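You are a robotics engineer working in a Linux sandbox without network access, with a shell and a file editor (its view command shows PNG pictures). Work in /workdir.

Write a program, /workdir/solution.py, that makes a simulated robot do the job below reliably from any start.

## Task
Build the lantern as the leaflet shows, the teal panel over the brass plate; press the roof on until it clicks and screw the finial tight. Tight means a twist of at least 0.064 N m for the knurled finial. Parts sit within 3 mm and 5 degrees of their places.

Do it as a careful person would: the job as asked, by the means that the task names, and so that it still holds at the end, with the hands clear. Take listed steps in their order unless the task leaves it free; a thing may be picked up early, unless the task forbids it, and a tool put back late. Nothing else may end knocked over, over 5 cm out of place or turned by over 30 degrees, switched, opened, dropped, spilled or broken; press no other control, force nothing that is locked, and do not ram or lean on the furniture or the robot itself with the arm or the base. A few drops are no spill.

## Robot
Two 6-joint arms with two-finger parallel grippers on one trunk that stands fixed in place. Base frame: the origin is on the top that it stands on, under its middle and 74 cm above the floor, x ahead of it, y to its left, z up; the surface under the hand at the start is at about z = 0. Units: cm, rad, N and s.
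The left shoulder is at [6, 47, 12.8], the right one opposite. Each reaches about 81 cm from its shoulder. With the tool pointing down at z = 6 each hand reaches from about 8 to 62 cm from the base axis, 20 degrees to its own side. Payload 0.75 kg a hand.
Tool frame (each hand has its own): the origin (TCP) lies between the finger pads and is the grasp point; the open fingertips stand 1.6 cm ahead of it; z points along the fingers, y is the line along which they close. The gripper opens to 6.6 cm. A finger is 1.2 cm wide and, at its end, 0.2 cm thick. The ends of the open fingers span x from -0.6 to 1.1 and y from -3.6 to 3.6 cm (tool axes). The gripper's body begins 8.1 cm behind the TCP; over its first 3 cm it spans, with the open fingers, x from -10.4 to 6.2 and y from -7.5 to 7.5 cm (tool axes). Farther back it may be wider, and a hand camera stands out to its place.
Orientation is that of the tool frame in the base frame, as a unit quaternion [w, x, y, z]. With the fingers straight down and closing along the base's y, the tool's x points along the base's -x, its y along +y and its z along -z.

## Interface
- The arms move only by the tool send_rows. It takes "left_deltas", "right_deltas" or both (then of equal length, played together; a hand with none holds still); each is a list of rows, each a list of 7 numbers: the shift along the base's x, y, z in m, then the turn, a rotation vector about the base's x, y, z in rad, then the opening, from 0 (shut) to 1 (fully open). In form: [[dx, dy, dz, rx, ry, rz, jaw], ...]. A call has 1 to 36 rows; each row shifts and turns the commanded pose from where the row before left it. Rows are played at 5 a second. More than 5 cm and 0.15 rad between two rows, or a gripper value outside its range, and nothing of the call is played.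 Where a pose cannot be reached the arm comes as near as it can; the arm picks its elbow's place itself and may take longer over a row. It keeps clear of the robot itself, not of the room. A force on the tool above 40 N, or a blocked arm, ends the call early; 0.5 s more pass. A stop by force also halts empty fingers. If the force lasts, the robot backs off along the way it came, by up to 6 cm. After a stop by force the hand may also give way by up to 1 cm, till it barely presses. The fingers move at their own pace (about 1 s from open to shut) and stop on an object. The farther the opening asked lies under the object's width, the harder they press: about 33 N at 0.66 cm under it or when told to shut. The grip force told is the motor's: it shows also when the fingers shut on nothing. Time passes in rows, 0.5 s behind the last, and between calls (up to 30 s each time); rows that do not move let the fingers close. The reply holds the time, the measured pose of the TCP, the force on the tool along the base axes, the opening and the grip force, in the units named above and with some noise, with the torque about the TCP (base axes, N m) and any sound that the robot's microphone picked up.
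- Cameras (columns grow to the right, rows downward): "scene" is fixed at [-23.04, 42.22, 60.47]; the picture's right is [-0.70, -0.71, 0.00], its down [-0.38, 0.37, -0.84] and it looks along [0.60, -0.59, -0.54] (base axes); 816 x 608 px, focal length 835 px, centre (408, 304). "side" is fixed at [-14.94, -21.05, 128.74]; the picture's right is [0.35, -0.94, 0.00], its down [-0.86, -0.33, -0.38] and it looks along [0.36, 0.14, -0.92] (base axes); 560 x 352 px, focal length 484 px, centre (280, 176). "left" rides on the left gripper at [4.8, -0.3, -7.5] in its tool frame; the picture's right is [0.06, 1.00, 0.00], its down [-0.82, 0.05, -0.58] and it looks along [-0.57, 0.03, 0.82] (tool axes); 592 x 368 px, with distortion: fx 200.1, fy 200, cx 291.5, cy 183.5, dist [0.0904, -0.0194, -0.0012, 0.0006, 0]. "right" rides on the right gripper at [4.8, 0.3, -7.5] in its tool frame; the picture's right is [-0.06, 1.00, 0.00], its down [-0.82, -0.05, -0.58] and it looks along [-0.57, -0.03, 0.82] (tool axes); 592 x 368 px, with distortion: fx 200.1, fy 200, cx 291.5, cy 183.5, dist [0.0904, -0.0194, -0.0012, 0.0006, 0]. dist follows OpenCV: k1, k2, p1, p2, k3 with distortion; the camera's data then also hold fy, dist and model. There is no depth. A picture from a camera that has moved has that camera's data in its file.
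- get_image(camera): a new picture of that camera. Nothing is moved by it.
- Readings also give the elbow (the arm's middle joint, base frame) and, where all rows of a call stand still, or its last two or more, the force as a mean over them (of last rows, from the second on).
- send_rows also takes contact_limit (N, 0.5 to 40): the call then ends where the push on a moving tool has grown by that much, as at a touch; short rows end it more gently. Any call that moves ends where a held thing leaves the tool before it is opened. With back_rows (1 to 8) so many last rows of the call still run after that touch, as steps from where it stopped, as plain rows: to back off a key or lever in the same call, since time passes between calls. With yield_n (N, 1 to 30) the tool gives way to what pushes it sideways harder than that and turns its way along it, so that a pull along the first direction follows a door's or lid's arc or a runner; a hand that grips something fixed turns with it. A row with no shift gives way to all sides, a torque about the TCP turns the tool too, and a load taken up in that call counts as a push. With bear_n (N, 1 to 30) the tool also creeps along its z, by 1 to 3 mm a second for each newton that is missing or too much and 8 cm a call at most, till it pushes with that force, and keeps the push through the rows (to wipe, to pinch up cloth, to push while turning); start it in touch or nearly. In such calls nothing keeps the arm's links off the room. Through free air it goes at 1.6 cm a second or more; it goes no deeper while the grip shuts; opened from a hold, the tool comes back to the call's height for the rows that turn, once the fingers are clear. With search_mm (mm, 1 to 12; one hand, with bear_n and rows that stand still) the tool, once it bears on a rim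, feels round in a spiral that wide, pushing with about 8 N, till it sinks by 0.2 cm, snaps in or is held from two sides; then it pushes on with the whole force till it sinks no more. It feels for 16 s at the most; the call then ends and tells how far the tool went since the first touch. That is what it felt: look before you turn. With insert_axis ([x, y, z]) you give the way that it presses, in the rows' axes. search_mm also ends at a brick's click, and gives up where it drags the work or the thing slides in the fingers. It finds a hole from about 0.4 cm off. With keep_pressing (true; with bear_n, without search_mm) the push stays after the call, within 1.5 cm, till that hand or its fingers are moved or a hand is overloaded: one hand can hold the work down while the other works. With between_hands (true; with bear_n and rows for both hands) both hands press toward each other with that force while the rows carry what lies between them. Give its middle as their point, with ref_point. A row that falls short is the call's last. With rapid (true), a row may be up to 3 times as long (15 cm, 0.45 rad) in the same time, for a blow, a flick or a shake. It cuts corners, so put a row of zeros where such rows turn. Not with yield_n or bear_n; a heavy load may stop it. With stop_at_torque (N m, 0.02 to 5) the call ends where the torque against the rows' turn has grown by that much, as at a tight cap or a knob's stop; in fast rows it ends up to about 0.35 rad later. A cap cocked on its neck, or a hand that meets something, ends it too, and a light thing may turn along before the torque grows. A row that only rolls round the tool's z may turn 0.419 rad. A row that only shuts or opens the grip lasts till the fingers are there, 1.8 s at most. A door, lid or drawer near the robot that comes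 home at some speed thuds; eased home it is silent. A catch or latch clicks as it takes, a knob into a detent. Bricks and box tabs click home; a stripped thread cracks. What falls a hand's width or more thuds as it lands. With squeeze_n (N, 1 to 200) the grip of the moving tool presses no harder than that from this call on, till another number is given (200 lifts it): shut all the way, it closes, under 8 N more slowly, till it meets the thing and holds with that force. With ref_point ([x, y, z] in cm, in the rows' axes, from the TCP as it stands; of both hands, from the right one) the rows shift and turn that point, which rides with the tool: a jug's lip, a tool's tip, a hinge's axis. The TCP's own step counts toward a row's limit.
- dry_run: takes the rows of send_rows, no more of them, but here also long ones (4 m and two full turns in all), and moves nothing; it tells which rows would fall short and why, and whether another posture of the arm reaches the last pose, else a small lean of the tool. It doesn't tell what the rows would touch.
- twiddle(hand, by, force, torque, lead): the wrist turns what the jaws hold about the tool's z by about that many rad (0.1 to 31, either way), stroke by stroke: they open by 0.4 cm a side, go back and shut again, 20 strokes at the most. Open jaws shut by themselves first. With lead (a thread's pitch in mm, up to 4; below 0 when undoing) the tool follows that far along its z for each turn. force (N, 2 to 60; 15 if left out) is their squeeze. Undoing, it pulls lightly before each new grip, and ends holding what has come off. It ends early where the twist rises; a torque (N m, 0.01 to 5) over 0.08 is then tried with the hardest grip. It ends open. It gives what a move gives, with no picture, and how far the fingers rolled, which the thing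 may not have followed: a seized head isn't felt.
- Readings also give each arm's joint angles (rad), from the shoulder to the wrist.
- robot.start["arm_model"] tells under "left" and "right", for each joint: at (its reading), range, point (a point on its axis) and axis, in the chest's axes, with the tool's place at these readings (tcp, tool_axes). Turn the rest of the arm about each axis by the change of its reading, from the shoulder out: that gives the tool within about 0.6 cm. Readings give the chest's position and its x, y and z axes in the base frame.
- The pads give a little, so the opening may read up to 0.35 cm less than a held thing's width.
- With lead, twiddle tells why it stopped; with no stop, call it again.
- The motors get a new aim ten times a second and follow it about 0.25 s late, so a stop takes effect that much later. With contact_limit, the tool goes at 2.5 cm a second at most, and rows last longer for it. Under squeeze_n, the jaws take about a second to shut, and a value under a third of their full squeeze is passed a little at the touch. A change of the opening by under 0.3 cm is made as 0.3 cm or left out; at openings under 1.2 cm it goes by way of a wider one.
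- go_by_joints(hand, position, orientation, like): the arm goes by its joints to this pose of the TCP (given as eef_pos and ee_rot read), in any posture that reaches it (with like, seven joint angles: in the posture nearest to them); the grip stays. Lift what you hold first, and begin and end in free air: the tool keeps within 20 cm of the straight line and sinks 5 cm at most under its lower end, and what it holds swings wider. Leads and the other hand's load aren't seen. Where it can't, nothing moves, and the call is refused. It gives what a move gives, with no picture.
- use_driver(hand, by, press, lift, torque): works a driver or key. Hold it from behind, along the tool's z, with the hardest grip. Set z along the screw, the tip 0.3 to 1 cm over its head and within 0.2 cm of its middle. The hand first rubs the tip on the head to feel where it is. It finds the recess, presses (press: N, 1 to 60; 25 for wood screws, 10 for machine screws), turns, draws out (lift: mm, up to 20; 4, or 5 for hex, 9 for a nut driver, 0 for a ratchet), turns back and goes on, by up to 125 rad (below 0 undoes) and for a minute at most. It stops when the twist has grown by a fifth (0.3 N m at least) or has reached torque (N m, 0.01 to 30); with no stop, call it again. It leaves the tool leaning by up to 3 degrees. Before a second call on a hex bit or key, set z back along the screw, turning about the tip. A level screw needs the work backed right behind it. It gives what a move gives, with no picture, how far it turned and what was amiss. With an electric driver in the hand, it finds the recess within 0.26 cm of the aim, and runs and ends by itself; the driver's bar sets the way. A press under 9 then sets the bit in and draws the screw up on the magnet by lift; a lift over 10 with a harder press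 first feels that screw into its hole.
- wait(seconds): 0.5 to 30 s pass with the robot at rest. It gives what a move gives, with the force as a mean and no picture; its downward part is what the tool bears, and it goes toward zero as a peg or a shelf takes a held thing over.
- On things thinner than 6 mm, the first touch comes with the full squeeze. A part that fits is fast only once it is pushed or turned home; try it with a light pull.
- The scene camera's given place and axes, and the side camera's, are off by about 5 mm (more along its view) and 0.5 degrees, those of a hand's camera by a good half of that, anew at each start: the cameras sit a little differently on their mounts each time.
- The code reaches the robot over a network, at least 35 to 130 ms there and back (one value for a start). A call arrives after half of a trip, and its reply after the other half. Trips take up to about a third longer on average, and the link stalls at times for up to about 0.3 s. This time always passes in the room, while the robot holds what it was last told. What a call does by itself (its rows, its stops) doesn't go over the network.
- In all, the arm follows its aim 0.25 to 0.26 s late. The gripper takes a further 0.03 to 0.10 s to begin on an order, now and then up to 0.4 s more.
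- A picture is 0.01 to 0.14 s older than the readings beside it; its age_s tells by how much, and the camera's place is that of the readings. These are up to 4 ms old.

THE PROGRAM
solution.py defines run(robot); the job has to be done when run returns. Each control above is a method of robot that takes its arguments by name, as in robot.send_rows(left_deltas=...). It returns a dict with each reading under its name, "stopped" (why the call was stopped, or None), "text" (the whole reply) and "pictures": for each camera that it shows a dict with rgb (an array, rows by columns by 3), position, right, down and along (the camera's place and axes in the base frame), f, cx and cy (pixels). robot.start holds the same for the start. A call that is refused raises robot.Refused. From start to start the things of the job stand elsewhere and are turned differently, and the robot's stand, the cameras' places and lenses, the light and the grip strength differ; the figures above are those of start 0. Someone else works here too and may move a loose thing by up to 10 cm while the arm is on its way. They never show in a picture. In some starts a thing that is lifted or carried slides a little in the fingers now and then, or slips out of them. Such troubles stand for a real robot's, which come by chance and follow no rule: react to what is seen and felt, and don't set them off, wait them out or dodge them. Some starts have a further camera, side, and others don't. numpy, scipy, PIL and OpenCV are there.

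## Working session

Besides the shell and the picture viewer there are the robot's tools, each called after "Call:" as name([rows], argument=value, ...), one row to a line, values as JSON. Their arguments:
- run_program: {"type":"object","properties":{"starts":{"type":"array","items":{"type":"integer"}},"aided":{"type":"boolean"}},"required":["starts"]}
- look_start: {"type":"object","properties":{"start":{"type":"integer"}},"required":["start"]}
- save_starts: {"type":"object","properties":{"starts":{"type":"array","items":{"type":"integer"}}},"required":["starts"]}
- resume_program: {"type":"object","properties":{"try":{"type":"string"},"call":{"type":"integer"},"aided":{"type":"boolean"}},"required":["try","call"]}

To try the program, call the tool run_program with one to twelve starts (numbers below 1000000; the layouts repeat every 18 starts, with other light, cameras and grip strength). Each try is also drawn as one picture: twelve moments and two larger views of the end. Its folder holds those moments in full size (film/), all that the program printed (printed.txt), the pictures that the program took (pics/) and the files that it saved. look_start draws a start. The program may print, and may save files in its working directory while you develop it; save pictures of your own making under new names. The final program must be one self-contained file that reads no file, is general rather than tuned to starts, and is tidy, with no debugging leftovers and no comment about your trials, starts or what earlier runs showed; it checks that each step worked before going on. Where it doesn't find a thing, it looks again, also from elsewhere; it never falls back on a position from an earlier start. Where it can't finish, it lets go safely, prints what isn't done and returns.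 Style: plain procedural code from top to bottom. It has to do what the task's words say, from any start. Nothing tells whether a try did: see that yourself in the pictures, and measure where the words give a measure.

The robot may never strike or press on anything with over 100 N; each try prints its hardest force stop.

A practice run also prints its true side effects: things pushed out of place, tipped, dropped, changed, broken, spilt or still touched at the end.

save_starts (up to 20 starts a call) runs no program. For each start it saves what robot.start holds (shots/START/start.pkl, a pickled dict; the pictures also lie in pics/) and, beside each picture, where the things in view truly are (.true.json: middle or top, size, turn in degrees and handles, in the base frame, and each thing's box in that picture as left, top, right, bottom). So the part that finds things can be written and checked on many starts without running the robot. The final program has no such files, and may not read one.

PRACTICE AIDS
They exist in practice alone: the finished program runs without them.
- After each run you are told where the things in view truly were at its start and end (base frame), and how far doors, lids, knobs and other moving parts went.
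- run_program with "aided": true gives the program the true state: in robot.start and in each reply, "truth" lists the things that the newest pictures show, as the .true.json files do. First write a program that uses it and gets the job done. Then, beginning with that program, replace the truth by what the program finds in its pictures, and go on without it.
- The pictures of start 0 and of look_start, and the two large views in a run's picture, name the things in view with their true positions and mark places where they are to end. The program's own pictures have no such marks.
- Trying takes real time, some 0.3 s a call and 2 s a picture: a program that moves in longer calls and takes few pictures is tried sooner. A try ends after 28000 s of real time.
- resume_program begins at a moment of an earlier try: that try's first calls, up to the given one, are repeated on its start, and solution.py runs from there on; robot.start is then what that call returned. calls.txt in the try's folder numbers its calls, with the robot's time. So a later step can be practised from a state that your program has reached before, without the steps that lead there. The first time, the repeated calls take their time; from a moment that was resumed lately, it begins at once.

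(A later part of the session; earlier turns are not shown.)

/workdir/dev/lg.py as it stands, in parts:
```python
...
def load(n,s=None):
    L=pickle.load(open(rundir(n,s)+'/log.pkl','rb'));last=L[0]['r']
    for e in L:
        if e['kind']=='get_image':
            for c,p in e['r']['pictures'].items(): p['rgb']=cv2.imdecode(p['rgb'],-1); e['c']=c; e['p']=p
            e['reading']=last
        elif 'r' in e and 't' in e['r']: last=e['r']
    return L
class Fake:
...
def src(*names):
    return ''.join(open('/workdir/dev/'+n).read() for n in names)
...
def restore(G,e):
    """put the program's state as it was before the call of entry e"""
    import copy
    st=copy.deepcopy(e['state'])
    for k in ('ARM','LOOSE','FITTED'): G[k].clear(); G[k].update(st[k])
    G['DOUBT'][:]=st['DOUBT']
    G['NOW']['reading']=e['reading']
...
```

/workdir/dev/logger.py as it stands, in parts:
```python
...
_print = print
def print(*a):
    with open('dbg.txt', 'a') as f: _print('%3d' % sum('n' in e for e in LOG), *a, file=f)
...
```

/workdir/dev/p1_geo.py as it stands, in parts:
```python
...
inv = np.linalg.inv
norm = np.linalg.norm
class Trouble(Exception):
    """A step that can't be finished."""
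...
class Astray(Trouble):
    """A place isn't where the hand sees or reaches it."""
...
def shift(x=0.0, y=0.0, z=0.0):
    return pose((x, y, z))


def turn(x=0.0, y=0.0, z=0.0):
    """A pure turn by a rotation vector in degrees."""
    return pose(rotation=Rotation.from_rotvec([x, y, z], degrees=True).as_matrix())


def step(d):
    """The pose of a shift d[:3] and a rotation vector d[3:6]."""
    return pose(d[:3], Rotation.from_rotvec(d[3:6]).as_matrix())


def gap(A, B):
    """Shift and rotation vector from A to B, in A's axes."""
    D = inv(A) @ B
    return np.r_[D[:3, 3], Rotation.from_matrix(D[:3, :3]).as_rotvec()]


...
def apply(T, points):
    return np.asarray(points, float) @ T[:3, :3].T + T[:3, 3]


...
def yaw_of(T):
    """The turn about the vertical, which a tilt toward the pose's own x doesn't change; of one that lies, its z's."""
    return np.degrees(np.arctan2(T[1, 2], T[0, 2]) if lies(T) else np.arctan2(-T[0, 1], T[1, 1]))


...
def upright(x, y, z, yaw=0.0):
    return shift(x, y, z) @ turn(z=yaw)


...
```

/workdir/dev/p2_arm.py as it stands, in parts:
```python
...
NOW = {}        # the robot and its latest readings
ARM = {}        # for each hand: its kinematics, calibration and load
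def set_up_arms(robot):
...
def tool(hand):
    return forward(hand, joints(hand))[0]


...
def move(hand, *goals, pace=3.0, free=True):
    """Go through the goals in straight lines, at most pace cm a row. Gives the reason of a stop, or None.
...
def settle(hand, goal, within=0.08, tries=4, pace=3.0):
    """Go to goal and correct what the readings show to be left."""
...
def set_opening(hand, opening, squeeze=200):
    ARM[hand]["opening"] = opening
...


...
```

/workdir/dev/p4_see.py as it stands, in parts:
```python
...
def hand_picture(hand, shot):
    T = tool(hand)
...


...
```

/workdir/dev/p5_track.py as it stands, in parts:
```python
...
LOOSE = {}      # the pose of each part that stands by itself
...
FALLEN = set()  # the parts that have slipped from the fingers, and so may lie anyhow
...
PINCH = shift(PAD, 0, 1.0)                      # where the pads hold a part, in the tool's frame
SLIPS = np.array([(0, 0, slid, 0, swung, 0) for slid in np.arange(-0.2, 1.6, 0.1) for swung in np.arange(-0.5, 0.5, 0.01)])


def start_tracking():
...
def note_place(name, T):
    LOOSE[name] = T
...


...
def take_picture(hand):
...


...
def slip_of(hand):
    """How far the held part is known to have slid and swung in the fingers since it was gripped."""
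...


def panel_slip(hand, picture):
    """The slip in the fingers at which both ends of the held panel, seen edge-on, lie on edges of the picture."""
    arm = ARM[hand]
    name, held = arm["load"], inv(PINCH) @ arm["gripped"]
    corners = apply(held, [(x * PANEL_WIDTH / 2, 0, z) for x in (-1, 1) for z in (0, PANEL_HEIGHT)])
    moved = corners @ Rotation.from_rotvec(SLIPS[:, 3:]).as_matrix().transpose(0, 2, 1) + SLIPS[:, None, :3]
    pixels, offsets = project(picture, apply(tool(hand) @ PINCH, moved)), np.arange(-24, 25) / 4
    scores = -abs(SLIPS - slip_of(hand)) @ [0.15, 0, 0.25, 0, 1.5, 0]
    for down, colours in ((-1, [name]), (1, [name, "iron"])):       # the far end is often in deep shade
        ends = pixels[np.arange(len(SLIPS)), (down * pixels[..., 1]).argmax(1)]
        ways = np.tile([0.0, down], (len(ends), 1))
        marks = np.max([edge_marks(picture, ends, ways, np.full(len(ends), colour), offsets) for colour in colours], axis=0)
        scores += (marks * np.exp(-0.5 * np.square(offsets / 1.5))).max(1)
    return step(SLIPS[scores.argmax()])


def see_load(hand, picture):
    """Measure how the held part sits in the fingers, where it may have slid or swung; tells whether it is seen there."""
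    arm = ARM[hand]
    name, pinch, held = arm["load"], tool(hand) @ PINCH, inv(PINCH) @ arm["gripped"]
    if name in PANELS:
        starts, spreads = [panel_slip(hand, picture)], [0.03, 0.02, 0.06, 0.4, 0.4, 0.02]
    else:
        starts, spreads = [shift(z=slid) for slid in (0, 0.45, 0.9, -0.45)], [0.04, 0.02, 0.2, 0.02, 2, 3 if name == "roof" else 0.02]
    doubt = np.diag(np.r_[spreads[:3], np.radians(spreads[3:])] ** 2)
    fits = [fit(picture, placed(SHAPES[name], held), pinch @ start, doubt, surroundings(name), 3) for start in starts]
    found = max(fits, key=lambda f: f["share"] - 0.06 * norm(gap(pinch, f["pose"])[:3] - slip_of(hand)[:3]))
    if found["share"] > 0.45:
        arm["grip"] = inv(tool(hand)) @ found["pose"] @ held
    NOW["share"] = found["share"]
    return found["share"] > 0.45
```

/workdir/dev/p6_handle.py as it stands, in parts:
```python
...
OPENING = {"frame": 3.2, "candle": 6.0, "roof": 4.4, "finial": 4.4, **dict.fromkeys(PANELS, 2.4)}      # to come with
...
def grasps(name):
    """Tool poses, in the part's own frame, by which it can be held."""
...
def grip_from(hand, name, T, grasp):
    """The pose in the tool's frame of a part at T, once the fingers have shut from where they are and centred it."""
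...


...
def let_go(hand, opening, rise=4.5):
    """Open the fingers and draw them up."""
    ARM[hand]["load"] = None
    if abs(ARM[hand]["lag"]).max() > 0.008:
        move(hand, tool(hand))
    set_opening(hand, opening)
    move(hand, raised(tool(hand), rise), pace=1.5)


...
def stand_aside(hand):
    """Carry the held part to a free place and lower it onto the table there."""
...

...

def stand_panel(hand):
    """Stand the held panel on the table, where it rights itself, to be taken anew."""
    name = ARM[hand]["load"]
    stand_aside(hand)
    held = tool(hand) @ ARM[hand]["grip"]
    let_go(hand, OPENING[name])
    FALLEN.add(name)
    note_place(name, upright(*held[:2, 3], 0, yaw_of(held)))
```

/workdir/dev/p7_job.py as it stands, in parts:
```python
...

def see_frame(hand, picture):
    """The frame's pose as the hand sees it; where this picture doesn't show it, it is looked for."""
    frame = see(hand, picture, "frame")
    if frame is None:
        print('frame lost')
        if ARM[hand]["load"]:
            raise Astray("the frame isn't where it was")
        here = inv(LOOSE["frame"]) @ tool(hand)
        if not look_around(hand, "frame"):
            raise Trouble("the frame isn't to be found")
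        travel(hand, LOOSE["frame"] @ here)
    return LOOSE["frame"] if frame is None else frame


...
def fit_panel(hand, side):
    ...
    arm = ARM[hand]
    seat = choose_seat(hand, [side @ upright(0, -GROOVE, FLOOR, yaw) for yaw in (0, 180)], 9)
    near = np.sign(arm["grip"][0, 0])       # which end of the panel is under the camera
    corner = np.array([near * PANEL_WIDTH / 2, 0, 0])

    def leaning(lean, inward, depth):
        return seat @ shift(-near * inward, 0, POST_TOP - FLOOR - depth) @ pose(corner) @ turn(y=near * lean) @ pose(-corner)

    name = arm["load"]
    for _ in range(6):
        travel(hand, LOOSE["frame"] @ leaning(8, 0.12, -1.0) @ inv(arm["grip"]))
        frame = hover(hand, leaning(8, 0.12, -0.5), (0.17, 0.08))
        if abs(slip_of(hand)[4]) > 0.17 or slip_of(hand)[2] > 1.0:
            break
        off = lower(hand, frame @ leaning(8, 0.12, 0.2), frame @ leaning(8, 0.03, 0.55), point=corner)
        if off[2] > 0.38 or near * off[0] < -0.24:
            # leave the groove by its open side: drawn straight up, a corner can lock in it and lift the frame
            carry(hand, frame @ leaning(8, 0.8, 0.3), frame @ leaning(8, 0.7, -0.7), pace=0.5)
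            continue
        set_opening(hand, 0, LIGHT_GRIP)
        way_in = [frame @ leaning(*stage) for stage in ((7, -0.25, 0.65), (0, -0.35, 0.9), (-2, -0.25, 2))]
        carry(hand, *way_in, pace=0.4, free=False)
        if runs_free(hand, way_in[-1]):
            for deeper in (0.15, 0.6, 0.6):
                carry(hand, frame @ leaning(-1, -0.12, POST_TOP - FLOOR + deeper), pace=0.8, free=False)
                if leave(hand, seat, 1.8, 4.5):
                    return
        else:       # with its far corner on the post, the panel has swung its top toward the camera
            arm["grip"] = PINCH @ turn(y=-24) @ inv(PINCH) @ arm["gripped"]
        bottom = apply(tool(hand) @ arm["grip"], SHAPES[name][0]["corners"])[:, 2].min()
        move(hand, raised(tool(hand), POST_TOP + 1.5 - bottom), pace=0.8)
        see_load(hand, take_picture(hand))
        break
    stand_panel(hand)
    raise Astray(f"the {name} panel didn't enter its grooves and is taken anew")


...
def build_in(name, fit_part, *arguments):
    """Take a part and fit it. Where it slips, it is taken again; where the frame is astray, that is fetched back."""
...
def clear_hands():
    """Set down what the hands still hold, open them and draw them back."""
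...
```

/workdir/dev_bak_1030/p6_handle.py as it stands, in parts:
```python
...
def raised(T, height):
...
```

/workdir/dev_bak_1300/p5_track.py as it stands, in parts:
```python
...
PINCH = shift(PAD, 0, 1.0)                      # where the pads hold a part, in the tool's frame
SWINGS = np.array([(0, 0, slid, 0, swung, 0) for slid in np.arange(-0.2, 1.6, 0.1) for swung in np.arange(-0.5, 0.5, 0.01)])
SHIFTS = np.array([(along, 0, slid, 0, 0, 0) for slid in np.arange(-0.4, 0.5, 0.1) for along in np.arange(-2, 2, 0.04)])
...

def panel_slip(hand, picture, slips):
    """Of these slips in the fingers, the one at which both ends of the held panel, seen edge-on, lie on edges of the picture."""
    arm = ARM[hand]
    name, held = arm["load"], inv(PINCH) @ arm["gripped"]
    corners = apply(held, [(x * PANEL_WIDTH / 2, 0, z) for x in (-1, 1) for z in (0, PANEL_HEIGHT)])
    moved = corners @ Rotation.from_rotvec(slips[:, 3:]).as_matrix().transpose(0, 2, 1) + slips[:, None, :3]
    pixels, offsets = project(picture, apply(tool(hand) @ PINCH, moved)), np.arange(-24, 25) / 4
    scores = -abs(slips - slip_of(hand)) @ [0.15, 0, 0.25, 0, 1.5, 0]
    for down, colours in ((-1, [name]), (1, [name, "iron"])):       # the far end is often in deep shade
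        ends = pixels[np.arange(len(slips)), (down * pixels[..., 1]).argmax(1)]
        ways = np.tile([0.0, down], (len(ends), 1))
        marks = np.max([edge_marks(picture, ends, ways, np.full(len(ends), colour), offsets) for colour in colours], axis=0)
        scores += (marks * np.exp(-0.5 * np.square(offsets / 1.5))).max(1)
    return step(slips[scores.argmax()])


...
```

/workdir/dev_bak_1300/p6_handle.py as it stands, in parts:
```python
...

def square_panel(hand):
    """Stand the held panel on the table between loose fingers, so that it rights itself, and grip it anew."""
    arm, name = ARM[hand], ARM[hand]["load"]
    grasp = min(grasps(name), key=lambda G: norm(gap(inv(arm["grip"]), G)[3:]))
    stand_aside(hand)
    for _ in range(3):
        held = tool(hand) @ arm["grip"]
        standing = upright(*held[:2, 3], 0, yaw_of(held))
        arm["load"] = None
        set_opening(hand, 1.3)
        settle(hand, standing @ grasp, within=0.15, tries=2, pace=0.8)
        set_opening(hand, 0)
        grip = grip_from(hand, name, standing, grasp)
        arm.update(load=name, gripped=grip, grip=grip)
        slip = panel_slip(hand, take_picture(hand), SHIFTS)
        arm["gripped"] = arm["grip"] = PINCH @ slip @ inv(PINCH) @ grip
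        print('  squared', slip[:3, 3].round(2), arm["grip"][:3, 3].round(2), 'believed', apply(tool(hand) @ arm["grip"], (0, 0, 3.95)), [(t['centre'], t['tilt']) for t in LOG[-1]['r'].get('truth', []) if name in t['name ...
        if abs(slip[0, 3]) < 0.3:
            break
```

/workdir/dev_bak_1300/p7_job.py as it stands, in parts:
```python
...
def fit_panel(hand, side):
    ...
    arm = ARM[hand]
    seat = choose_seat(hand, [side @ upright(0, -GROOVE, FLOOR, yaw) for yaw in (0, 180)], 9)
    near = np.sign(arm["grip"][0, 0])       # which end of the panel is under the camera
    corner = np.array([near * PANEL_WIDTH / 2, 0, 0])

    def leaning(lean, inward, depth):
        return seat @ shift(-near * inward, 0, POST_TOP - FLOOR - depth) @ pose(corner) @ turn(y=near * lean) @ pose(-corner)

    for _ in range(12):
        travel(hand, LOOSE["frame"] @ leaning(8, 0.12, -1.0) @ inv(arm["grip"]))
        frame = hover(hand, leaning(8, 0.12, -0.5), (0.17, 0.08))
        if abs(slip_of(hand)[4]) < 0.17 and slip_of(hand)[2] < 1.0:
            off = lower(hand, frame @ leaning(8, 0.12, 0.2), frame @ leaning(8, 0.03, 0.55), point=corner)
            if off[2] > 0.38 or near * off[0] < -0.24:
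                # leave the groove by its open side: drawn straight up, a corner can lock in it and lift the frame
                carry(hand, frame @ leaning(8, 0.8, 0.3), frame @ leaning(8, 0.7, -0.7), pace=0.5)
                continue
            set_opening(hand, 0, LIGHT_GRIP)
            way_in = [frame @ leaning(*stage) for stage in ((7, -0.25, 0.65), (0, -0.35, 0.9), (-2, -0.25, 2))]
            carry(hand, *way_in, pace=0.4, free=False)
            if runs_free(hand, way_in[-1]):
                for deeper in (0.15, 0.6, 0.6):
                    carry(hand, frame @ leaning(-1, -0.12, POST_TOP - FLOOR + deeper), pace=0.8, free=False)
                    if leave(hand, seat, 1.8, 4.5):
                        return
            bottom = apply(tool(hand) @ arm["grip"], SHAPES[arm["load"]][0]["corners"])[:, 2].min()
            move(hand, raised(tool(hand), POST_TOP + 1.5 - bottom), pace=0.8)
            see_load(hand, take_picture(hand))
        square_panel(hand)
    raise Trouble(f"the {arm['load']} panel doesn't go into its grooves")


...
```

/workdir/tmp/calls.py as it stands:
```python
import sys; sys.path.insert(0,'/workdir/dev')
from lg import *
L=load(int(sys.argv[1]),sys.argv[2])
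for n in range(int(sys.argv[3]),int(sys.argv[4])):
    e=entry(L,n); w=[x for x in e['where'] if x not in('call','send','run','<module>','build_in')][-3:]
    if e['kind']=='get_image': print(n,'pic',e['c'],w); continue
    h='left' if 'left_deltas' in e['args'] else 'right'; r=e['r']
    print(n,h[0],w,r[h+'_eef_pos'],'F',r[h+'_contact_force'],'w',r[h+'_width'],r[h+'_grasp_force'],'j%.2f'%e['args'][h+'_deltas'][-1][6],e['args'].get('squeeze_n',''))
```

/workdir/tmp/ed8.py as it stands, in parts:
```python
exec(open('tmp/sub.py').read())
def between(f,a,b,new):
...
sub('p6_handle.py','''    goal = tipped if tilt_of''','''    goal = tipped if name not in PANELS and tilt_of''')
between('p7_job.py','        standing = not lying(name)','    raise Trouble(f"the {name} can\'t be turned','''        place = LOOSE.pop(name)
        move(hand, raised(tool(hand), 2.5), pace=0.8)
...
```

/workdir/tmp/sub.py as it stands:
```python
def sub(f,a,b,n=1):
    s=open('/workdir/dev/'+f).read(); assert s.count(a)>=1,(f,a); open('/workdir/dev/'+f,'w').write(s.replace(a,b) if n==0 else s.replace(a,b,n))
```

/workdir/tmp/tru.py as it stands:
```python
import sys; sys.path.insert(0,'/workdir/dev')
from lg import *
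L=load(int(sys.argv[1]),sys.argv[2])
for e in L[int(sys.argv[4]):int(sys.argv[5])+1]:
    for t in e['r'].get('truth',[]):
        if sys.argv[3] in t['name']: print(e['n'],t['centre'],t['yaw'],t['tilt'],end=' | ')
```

```bash
cd /workdir && cat > tmp/x.py <<'EOF'
exec(open('tmp/sub.py').read())
s=open('dev/p6_handle.py').read()
s=s[:s.index('def stand_panel(hand):')]+'''def square_panel(hand):
    """Stand the held panel on the table between loose fingers, so that it rights itself, and grip it anew.

    If it isn't then seen to sit square in the fingers, it is laid flat, to be picked up from there.
    """
    arm, name = ARM[hand], ARM[hand]["load"]
    grasp = min(grasps(name), key=lambda G: norm(gap(inv(arm["grip"]), G)[3:]))
    stand_aside(hand)
    for _ in range(3):
        held = tool(hand) @ arm["grip"]
        standing = upright(*held[:2, 3], 0, yaw_of(held))
        arm["load"] = None
        set_opening(hand, 1.3)
        settle(hand, standing @ grasp, within=0.15, tries=2, pace=0.8)
        set_opening(hand, 0)
        grip = grip_from(hand, name, standing, grasp)
        arm.update(load=name, gripped=grip, grip=grip)
        slip, score = panel_slip(hand, take_picture(hand), SHIFTS)
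        arm["gripped"] = arm["grip"] = PINCH @ slip @ inv(PINCH) @ grip
        print('  squared', slip[:3, 3].round(2), 'score %.2f' % score, arm["grip"][:3, 3].round(2))
        if score > 1.1 and abs(slip[0, 3]) < 0.3:
            return
    arm["load"] = None
    set_opening(hand, 1.3)
    move(hand, shift(x=-2) @ tool(hand), pace=0.5)
    let_go(hand, OPENING[name])
    FALLEN.add(name)
    note_place(name, standing)
    raise Astray(f"the {name} panel doesn't sit square in the fingers")
'''
open('dev/p6_handle.py','w').write(s)
sub('p7_job.py','''    name = arm["load"]
    for _ in range(6):
''','''    for _ in range(12):
''')
sub('p7_job.py','''slip_of(hand)[2] > 1.0:
            break
''','''slip_of(hand)[2] > 1.0:
            square_panel(hand)
            continue
''')
sub('p7_job.py','''SHAPES[name][0]["corners"])[:, 2].min()''','''SHAPES[arm["load"]][0]["corners"])[:, 2].min()''')
sub('p7_job.py','''        break
    stand_panel(hand)
    raise Astray(f"the {name} panel didn't enter its grooves and is taken anew")
''','''        square_panel(hand)
    raise Trouble(f"the {arm['load']} panel doesn't go into its grooves")
''')
s=open('dev/p5_track.py').read()
a=s.index('def panel_slip'); b=s.index('def see_load')
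s=s[:a]+s[a:b].replace('SLIPS','slips').replace('(hand, picture)','(hand, picture, slips)').replace('''"""The slip in the fingers at which both ends of the held panel, seen edge-on, lie on edges of the picture."""''','''"""Of these slips in the fingers, the one that best puts the held panel's two ends, seen edge-on, on edges of the picture.

    Gives it with its score, to which each end that is seen adds up to 1.
    """''').replace('return step(slips[scores.argmax()])','return step(slips[scores.argmax()]), scores.max()')+s[b:].replace('panel_slip(hand, picture)]','panel_slip(hand, picture, SWINGS)[0]]')
s=s.replace('SLIPS = ','SWINGS = ').replace('''np.arange(-0.5, 0.5, 0.01)])
''','''np.arange(-0.5, 0.5, 0.01)])
SHIFTS = np.array([(along, 0, slid, 0, 0, 0) for slid in np.arange(-0.4, 0.5, 0.1) for along in np.arange(-2.6, 2.6, 0.04)])
''')
open('dev/p5_track.py','w').write(s)
EOF
python tmp/x.py; cat > tmp/t29.py <<'EOF'
import sys; sys.path.insert(0,'/workdir/dev')
from lg import *
exec(src('p1_geo.py','p2_arm.py','p3_shape.py','p4_see.py','p5_track.py'))
for run,st in ((30,'16'),(31,'16'),(32,'37'),(33,'50'),(47,'49'),(52,'104')):
    L=load(run,st); set_up_arms(Fake(load(33,'48')[0]['r']))
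    for e in L:
        if e['kind']=='get_image' and 'square_panel take_picture' in ' '.join(e['where']):
            restore(globals(),e); h=e['c']; P=hand_picture(h,e['p']); s,sc=panel_slip(h,P,SHIFTS)
            print(run,st,e['n'],ARM[h]['load'],s[:3,3],'%.2f'%sc)
# ordinary hover pictures: scores by colour
out={}
for st in ('100','102','104','105','107','110'):
    L=load(52,st)
    for e in L:
        if e['kind']=='get_image' and 'fit_panel hover' in ' '.join(e['where']):
            restore(globals(),e); h=e['c']; out.setdefault(ARM[h]['load'],[]).append(panel_slip(h,hand_picture(h,e['p']),SHIFTS)[1])
for k,v in out.items(): print(k,np.percentile(v,[0,10,25,50,90]))
EOF
python tmp/t29.py
```

```text
30 16 9 brown [-0.52  0.    0.2 ] 1.07
31 16 8 brown [2.12 0.   0.1 ] 0.69
31 16 12 brown [ 0.12  0.   -0.  ] 1.82
32 37 143 brown [-0.96  0.   -0.  ] 1.43
32 37 147 brown [-0.04  0.   -0.  ] 1.59
33 50 119 pink [-1.4  0.  -0. ] 1.73
33 50 124 pink [ 0.  0. -0.] 1.95
47 49 40 teal [ 0.12  0.   -0.  ] 1.49
52 104 92 teal [-0.04  0.   -0.  ] 0.01
52 104 104 teal [ 0.  0. -0.] 0.01
52 104 124 teal [ 0.  0. -0.] 0.03
52 104 148 teal [ 0.  0. -0.] 0.00
52 104 193 teal [-0.12  0.    0.1 ] 1.20
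teal [-0.53  0.39  1.19  1.43  1.53]
pink [1.04 1.81 1.87 1.9  1.92]
brown [1.31 1.35 1.44 1.58 1.85]
gold [1.47 1.57 1.63 1.71 1.89]
```

```bash
cd /workdir && cat > tmp/x.py <<'EOF'
exec(open('tmp/sub.py').read())
sub('p6_handle.py','''        if score > 1.1 and abs(slip[0, 3]) < 0.3:
''','''        if score < 0.4:
            break
        if abs(slip[0, 3]) < 0.3:
''')
EOF
python tmp/x.py; cat > tmp/e5.py <<'EOF'
def exp(robot):
    NOW['heard']=''
    side=min((turn(z=90*k) for k in range(4)),key=lambda S:norm(apply(LOOSE['frame']@S,(0,-3.45,0))[:2]-(14,2.3)))
    a=ARM['left']
    if PRIOR: a['grip']=PINCH@turn(y=-24)@inv(PINCH)@a['gripped']; see_load('left',take_picture('left'))
    try: square_panel('left')
    except Astray as e: print(e)
    hand=build_in('teal',fit_panel,side)
    clear_hands()
PRIOR=1
EOF
python dev/resume.py 52 104 85 tmp/e5.py
```

```text
(no output)
```

Call:
resume_program(try="052_start104", call=85, aided=true)

```text
start 104: the program ran to its end; ended at 200 s after 36 calls; force stops 0; side effects: none; picture: runs/056_start104/film.png
truly, at the start (base frame, cm): lantern frame middle [32.9, -5.5, 4.8], turned -173.0 degrees; teal lantern panel middle [37.0, 15.7, 4.5], turned -94.0 degrees; pink lantern panel middle [26.8, 16.4, 4.5], turned -94.0 degrees; brown lantern panel middle [41.7, 15.4, 4.5], turned -94.0 degrees; gold lantern panel middle [31.8, 16.0, 4.5], turned -94.0 degrees; battery candle middle [26.1, -26.8, 3.9], turned -79.0 degrees; lantern roof middle [37.2, -31.8, 3.2], turned -79.0 degrees; knurled finial middle [27.3, -35.7, 2.1], turned -79.0 degrees; panel tray middle [34.4, 15.9, 0.9], turned -94.0 degrees; lantern tray middle [32.6, -31.6, 0.6], turned -79.0 degrees; fretwork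 lantern leaflet middle [61.4, -4.0, 13.3], turned -90.0 degrees; pink t-shirt middle [31.5, 50.7, 2.2], its own corners (two of the hem, then the upper outer ends) [[33.8, 45.6, 0.3], [30.9, 51.1, 0.2], [37.7, 53.9, 0.1], [20.0, 46.3, 0.2]], the middle of its top edge [28.0, 55.2, 0.2], 22% lying open
truly, at the end (base frame, cm): lantern frame middle [16.5, 0.2, 4.8], turned -133.0 degrees; teal lantern panel middle [14.0, 2.4, 5.6], turned 47.0 degrees; pink lantern panel middle [26.8, 16.4, 4.5], turned -94.0 degrees; brown lantern panel middle [41.7, 15.4, 4.5], turned -94.0 degrees; gold lantern panel middle [31.8, 16.0, 4.5], turned -94.0 degrees; battery candle middle [16.6, 0.1, 5.0], turned -32.0 degrees; lantern roof middle [37.2, -31.8, 3.2], turned -79.0 degrees; knurled finial middle [27.3, -35.7, 2.1], turned -79.0 degrees; lantern tray middle [32.6, -31.6, 0.6], turned -79.0 degrees; panel tray middle [34.4, 15.9, 0.9], turned -94.0 degrees; pink t-shirt middle [31.5, 50.7, 2.2], its own corners (two of the hem, then the upper outer ends) [[33.8, 45.6, 0.3], [30.9, 51.1, 0.2], [37.7, 53.9, 0.1], [20.0, 46.3, 0.2]], the middle of its top edge [28.0, 55.2, 0.2], 22% lying open; fretwork lantern leaflet middle [61.4, -4.0, 13.3], turned -90.0 degrees
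real 50 s, cpu 4 s
```

```bash
cd /workdir && cut -c1-150 runs/056_start104/dbg.txt | grep -v "^ *File\|^ *~" | head -30; python tmp/tru.py 56 104 teal 1 12; sed -i 's/PRIOR=1/PRIOR=0/' tmp/e5.py; python dev/resume.py 52 104 85 tmp/e5.py
```

```text
  8   squared [-1.16  0.   -0.  ] score 0.80 [-0.89  0.    6.71]
 12   squared [ 0.  0. -0.] score 1.01 [0.3  0.   6.78]
 15 frame found at [16.63 -0.03 -0.  ] 47.2
 24   hover 3 True [-0.04  0.   -0.01] grip [0.31 0.02 6.7 ] T(0.39 -3.42) z10.1 y0 t8 F[16.5, 0.1] -132 t0
 26   lower [-0.05  0.06 -0.02] T(0.45 -3.41) z9.0 y1 t8 F[16.5, 0.1] -133 t0
 30   lower [-0.02  0.06 -0.07] T(0.45 -3.41) z9.0 y1 t8 F[16.5, 0.1] -133 t0
 35   left teal [-0.    0.   -0.02] [1.   0.32] T(0.10 -3.33) z1.6 y0 t0 F[16.5, 0.2] -133 t0
1 [13.4, 1.7, 15.8] 45.0 27 | 2 [12.8, 21.3, 7.4] -90.0 8 | 3 [12.9, 21.2, 4.5] -90.0 8 | 4 [12.6, 20.0, 3.9] -90.0 4 | 5 [12.6, 20.0, 3.9] -90.0 5 | 6 [12.6, 20.0, 3.9] -90.0 4 | 7 [13.0, 20.0, 4.0] -90.0 0 | 8 [13.0, 20.0, 4.0] -90.0 0 | 9 [13.3, 20.0, 3.9] -90.0 5 | 10 [13.3, 20.0, 3.9] -90.0 5 | 11 [12.9, 20.0, 4.0] -90.0 0 | 12 [12.9, 20.0, 4.0] -90.0 0 | 
```

Call:
resume_program(try="052_start104", call=85, aided=true)

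```text
start 104: the program ran to its end; ended at 339 s after 100 calls; force stops 0; side effects: lan teal is still touched; picture: runs/057_start104/film.png
truly, at the start (base frame, cm): lantern frame middle [32.9, -5.5, 4.8], turned -173.0 degrees; teal lantern panel middle [37.0, 15.7, 4.5], turned -94.0 degrees; pink lantern panel middle [26.8, 16.4, 4.5], turned -94.0 degrees; brown lantern panel middle [41.7, 15.4, 4.5], turned -94.0 degrees; gold lantern panel middle [31.8, 16.0, 4.5], turned -94.0 degrees; battery candle middle [26.1, -26.8, 3.9], turned -79.0 degrees; lantern roof middle [37.2, -31.8, 3.2], turned -79.0 degrees; knurled finial middle [27.3, -35.7, 2.1], turned -79.0 degrees; panel tray middle [34.4, 15.9, 0.9], turned -94.0 degrees; lantern tray middle [32.6, -31.6, 0.6], turned -79.0 degrees; fretwork lantern leaflet middle [61.4, -4.0, 13.3], turned -90.0 degrees; pink t-shirt middle [31.5, 50.7, 2.2], its own corners (two of the hem, then the upper outer ends) [[33.8, 45.6, 0.3], [30.9, 51.1, 0.2], [37.7, 53.9, 0.1], [20.0, 46.3, 0.2]], the middle of its top edge [28.0, 55.2, 0.2], 22% lying open
truly, at the end (base frame, cm): lantern frame middle [16.5, 0.1, 4.8], turned -132.0 degrees; teal lantern panel middle [13.0, 21.1, 17.6], turned -160.0 degrees; pink lantern panel middle [26.8, 16.4, 4.5], turned -94.0 degrees; brown lantern panel middle [41.7, 15.4, 4.5], turned -94.0 degrees; gold lantern panel middle [31.8, 16.0, 4.5], turned -94.0 degrees; battery candle middle [16.6, 0.1, 5.0], turned -31.0 degrees; lantern roof middle [37.2, -31.8, 3.2], turned -79.0 degrees; knurled finial middle [27.3, -35.7, 2.1], turned -79.0 degrees; lantern tray middle [32.6, -31.6, 0.6], turned -79.0 degrees; panel tray middle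 [34.4, 15.9, 0.9], turned -94.0 degrees; pink t-shirt middle [31.5, 50.7, 2.2], its own corners (two of the hem, then the upper outer ends) [[33.8, 45.6, 0.3], [30.9, 51.1, 0.2], [37.7, 53.9, 0.1], [20.0, 46.3, 0.2]], the middle of its top edge [28.0, 55.2, 0.2], 22% lying open; fretwork lantern leaflet middle [61.4, -4.0, 13.3], turned -90.0 degrees
Trouble("the teal can't be turned upright")
real 153 s, cpu 25 s
```

```bash
cd /workdir && cut -c1-150 runs/057_start104/dbg.txt | grep -v "^ *File\|^ *~" | head -30; python tmp/tru.py 57 104 teal 1 14
```

```text
  6   squared [ 0.08  0.   -0.  ] score 0.01 [0.38 0.   6.51]
 10 the teal panel doesn't sit square in the fingers
 26 teal off [ 0.11 -0.    0.34] width 5.82
 30   tipped [-0.13  0.07 -0.   -0.    0.   -0.  ] 0.23353110007299208
 36    [call 36: heard: thud]
 48 teal off [0.07 0.02 0.34] width 5.82
 52   tipped [ 0.    0.12  0.03  0.    0.   -0.01] 0.1598145184804293
 58    [call 58: heard: thud]
 69 teal off [-0.07 -0.05  0.29] width 5.82
 73   tipped [ 0.11 -0.09  0.05 -0.    0.    0.  ] 0.1797440839899411
 79    [call 79: heard: thud]
 91 teal off [0.11 0.01 0.29] width 5.82
 95   tipped [-0.17  0.01  0.01 -0.    0.   -0.  ] 0.27242379292652696
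Traceback (most recent call last):
<run_path>.Trouble: the teal can't be turned upright
1 [12.8, 20.9, 7.5] -90.0 36 | 2 [12.9, 20.8, 4.8] -89.0 35 | 3 [12.9, 23.7, 3.0] -1.0 90 | 4 [12.9, 23.7, 3.0] -180.0 90 | 5 [13.0, 23.7, 3.0] 1.0 90 | 6 [13.0, 23.7, 3.0] 2.0 90 | 7 [12.8, 23.7, 3.0] -180.0 90 | 8 [11.8, 23.7, 2.7] -180.0 90 | 9 [11.5, 23.7, 2.6] -180.0 90 | 10 [9.9, 23.7, 0.2] -180.0 90 | 11 [9.9, 23.7, 0.2] -180.0 90 | 12 [9.9, 23.7, 0.2] -180.0 90 | 13 [9.9, 23.7, 0.2] -180.0 90 | 14 [9.9, 23.7, 0.2] -180.0 90 | 
```

```bash
cd /workdir && cat > tmp/x.py <<'EOF'
exec(open('tmp/sub.py').read())
sub('p6_handle.py','''    """Open the fingers and draw them up."""
''','''    """Open the fingers, at least a little wider than they are, and draw them up."""
''')
sub('p6_handle.py','''    set_opening(hand, opening)
    move(hand, raised(tool(hand), rise), pace=1.5)''','''    set_opening(hand, max(opening, NOW["reading"][hand + "_width"] + 0.8))
    move(hand, raised(tool(hand), rise), pace=1.5)''')
EOF
python tmp/x.py; python dev/resume.py 52 104 85 tmp/e5.py
```

```text
(no output)
```

Call:
resume_program(try="052_start104", call=85)

```text
start 104: the program ran to its end; ended at 285 s after 83 calls; force stops 0; side effects: none; picture: runs/058_start104/film.png
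truly, at the start (base frame, cm): lantern frame middle [32.9, -5.5, 4.8], turned -173.0 degrees; teal lantern panel middle [37.0, 15.7, 4.5], turned -94.0 degrees; pink lantern panel middle [26.8, 16.4, 4.5], turned -94.0 degrees; brown lantern panel middle [41.7, 15.4, 4.5], turned -94.0 degrees; gold lantern panel middle [31.8, 16.0, 4.5], turned -94.0 degrees; battery candle middle [26.1, -26.8, 3.9], turned -79.0 degrees; lantern roof middle [37.2, -31.8, 3.2], turned -79.0 degrees; knurled finial middle [27.3, -35.7, 2.1], turned -79.0 degrees; panel tray middle [34.4, 15.9, 0.9], turned -94.0 degrees; lantern tray middle [32.6, -31.6, 0.6], turned -79.0 degrees; fretwork lantern leaflet middle [61.4, -4.0, 13.3], turned -90.0 degrees; pink t-shirt middle [31.5, 50.7, 2.2], its own corners (two of the hem, then the upper outer ends) [[33.8, 45.6, 0.3], [30.9, 51.1, 0.2], [37.7, 53.9, 0.1], [20.0, 46.3, 0.2]], the middle of its top edge [28.0, 55.2, 0.2], 22% lying open
truly, at the end (base frame, cm): lantern frame middle [16.5, 0.1, 4.8], turned -132.0 degrees; teal lantern panel middle [13.9, 2.3, 5.6], turned 48.0 degrees; pink lantern panel middle [26.8, 16.4, 4.5], turned -94.0 degrees; brown lantern panel middle [41.7, 15.4, 4.5], turned -94.0 degrees; gold lantern panel middle [31.8, 16.0, 4.5], turned -94.0 degrees; battery candle middle [16.5, 0.0, 5.0], turned -30.0 degrees; lantern roof middle [37.2, -31.8, 3.2], turned -79.0 degrees; knurled finial middle [27.3, -35.7, 2.1], turned -79.0 degrees; lantern tray middle [32.6, -31.6, 0.6], turned -79.0 degrees; panel tray middle [34.4, 15.9, 0.9], turned -94.0 degrees; pink t-shirt middle [31.5, 50.7, 2.2], its own corners (two of the hem, then the upper outer ends) [[33.8, 45.6, 0.3], [30.9, 51.1, 0.2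], [37.7, 53.9, 0.1], [20.0, 46.3, 0.2]], the middle of its top edge [28.0, 55.2, 0.2], 22% lying open; fretwork lantern leaflet middle [61.4, -4.0, 13.3], turned -90.0 degrees
real 98 s, cpu 9 s
```

```bash
cd /workdir && cut -c1-150 runs/058_start104/dbg.txt | grep -v "^ *File\|^ *~" | head -30; sed -n 1,60p runs/052_start100/dbg.txt | grep -v stroke | cut -c1-90 | head -40
```

```text
  6   squared [ 0.08  0.   -0.  ] score 0.01 [0.38 0.   6.51]
 10 the teal panel doesn't sit square in the fingers
 29 teal off [ 0.11 -0.    0.36] width 5.82
 33   tipped [-0.03 -0.16 -0.02 -0.   -0.   -0.  ] 0.2337398582220105
 46 teal off [0.02 0.   0.35] width 5.82
 61 teal off [-0.08 -0.01  0.33] width 0.18
 70   hover 1 True [0.11 0.02 0.06] grip [0.27 0.03 7.03] 
 72   lower [ 0.02  0.01 -0.04] 
 76   lower [-0.02  0.04  0.43] 
 82   left teal [-0.   -0.03  0.02] [0.95 0.33] 
  8 frame off [-0.21 -0.03 -0.14] width 1.38
 16 frame at [16.65  0.15 -0.01] 45.0
 27 candle off [-0.12  0.17 -0.26] width 3.65
 32   hover 1 True [-0.02  0.03 -0.23] grip [ 0.26 -0.    4.23] 
 34   hover 0 True [ 0.04 -0.09 -0.2 ] grip [ 0.25 -0.    4.22] 
 36   lower [0.09 0.06 0.45] 
 44   hover 3 True [-0.06  0.04  0.13] grip [ 0.24 -0.    4.21] 
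 46   lower [-0.02  0.05  0.24] 
 49   left candle [-0.    0.02 -0.05] [0.83 1.  ] 
 61 teal off [-0.05 -0.06 -0.07] width 0.19
 68   hover 2 True [ 0.04 -0.07 -0.08] grip [0.29 0.02 6.53] 
 70   lower [-0.04 -0.03  0.05] 
 74   lower [0.07 0.02 0.1 ] 
 80   left teal [ 0.   -0.04  0.01] [1.   0.32] 
 89 pink off [0.04 0.04 0.  ] width 0.19
 96   hover 2 True [-0.02 -0.03  0.1 ] grip [0.33 0.02 6.68] 
 98   lower [-0.19  0.02  0.08] 
102   lower [0.02 0.03 0.12] 
107   left pink [ 0.   -0.07  0.02] [1.   0.33] 
114 brown off [0.13 0.08 0.1 ] width 0.19
127   hover 5 True [-0.07  0.15  0.21] grip [0.34 0.   6.67] 
129   lower [-0.4  -0.13 -0.24] 
142   hover 5 True [ 0.01 -0.    0.2 ] grip [ 0.21 -0.    6.69] 
144   lower [-0.13  0.1   0.42] 
157   hover 5 True [-0.02  0.07 -0.05] grip [ 0.22 -0.01  6.69] 
159   lower [-0.18 -0.13 -0.  ] 
163   lower [ 0.12 -0.04  0.31] 
169   left brown [ 0.    0.   -0.03] [1.   0.35] 
182 gold off [0.05 0.01 0.  ] width 0.19
195   hover 5 True [-0.05 -0.04  0.12] grip [0.41 0.02 6.7 ] 
197   lower [-0.02  0.09 -0.06] 
201   lower [ 0.08  0.06 -0.09] 
207   left gold [ 0.   -0.1   0.05] [1.   0.33] 
222 roof off [ 0.04  0.07 -0.04] width 2.08
225   hover 0 True [-0.05 -0.02  0.15] grip [0.41 0.02 4.57] 
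229   lower [ 0.02 -0.05  0.27] 
231    [call 231: heard: snap]
231   pressed 26 snap
251 finial off [ 0.01 -0.01 -0.06] width 2.08
259   hover 2 True [ 0.05 -0.01 -0.17] grip [ 0.09 -0.    2.13] 
```

```bash
cd /workdir && python tmp/calls.py 52 111 44 62 | grep "pick_up" | cut -c1-100; cat > tmp/e6.py <<'EOF'
def exp(robot):
    NOW['heard']=''
    h='left'; name=ARM[h]['load']; T=tool(h)
    move(h, raised(T,UP), shift(DX,DY,UP)@T@turn(x=LEAN))
    ARM[h]['load']=None; set_opening(h,3.5); move(h,raised(tool(h),3)); set_opening(h,0); ARM[h]['load']=name
    try: hand=build_in(name,fit_panel,turn(z=0))
    except Trouble as e: _print(e)
    clear_hands()
UP,DX,DY,LEAN=6.5,-1.5,-1,3
EOF
```

```text
60 l ['pick_up', 'move'] [37.1, 23.56, 9.48] F [2.0, -3.1, 0.3] w 0.19 33.2 j0.00 
```

```bash
cd /workdir && ls && ls dev && cat dev/build.sh && wc -l dev/*.py
```

```text
__pycache__
dev
dev_bak_0902
dev_bak_1000
dev_bak_1030
dev_bak_1200
dev_bak_1300
pics
runs
shots
solution.py
start0
tmp
base.py
build.sh
dbg.py
e2.py
e3.py
e4.py
e5.py
e6.py
e7.py
kin0.py
lg.py
logger.py
p1_geo.py
p2_arm.py
p3_shape.py
p4_see.py
p5_track.py
p6_handle.py
p7_job.py
resume.py
vis0.py
cd /workdir; cat dev/p[0-9]_*.py $@ dev/logger.py > solution.py; python -m py_compile solution.py
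   39 dev/base.py
   26 dev/dbg.py
   19 dev/e2.py
   25 dev/e3.py
   21 dev/e4.py
   38 dev/e5.py
   28 dev/e6.py
   31 dev/e7.py
   28 dev/kin0.py
   31 dev/lg.py
   49 dev/logger.py
   94 dev/p1_geo.py
  164 dev/p2_arm.py
   81 dev/p3_shape.py
  189 dev/p4_see.py
  217 dev/p5_track.py
  323 dev/p6_handle.py
  395 dev/p7_job.py
   19 dev/resume.py
   47 dev/vis0.py
 1864 total
```

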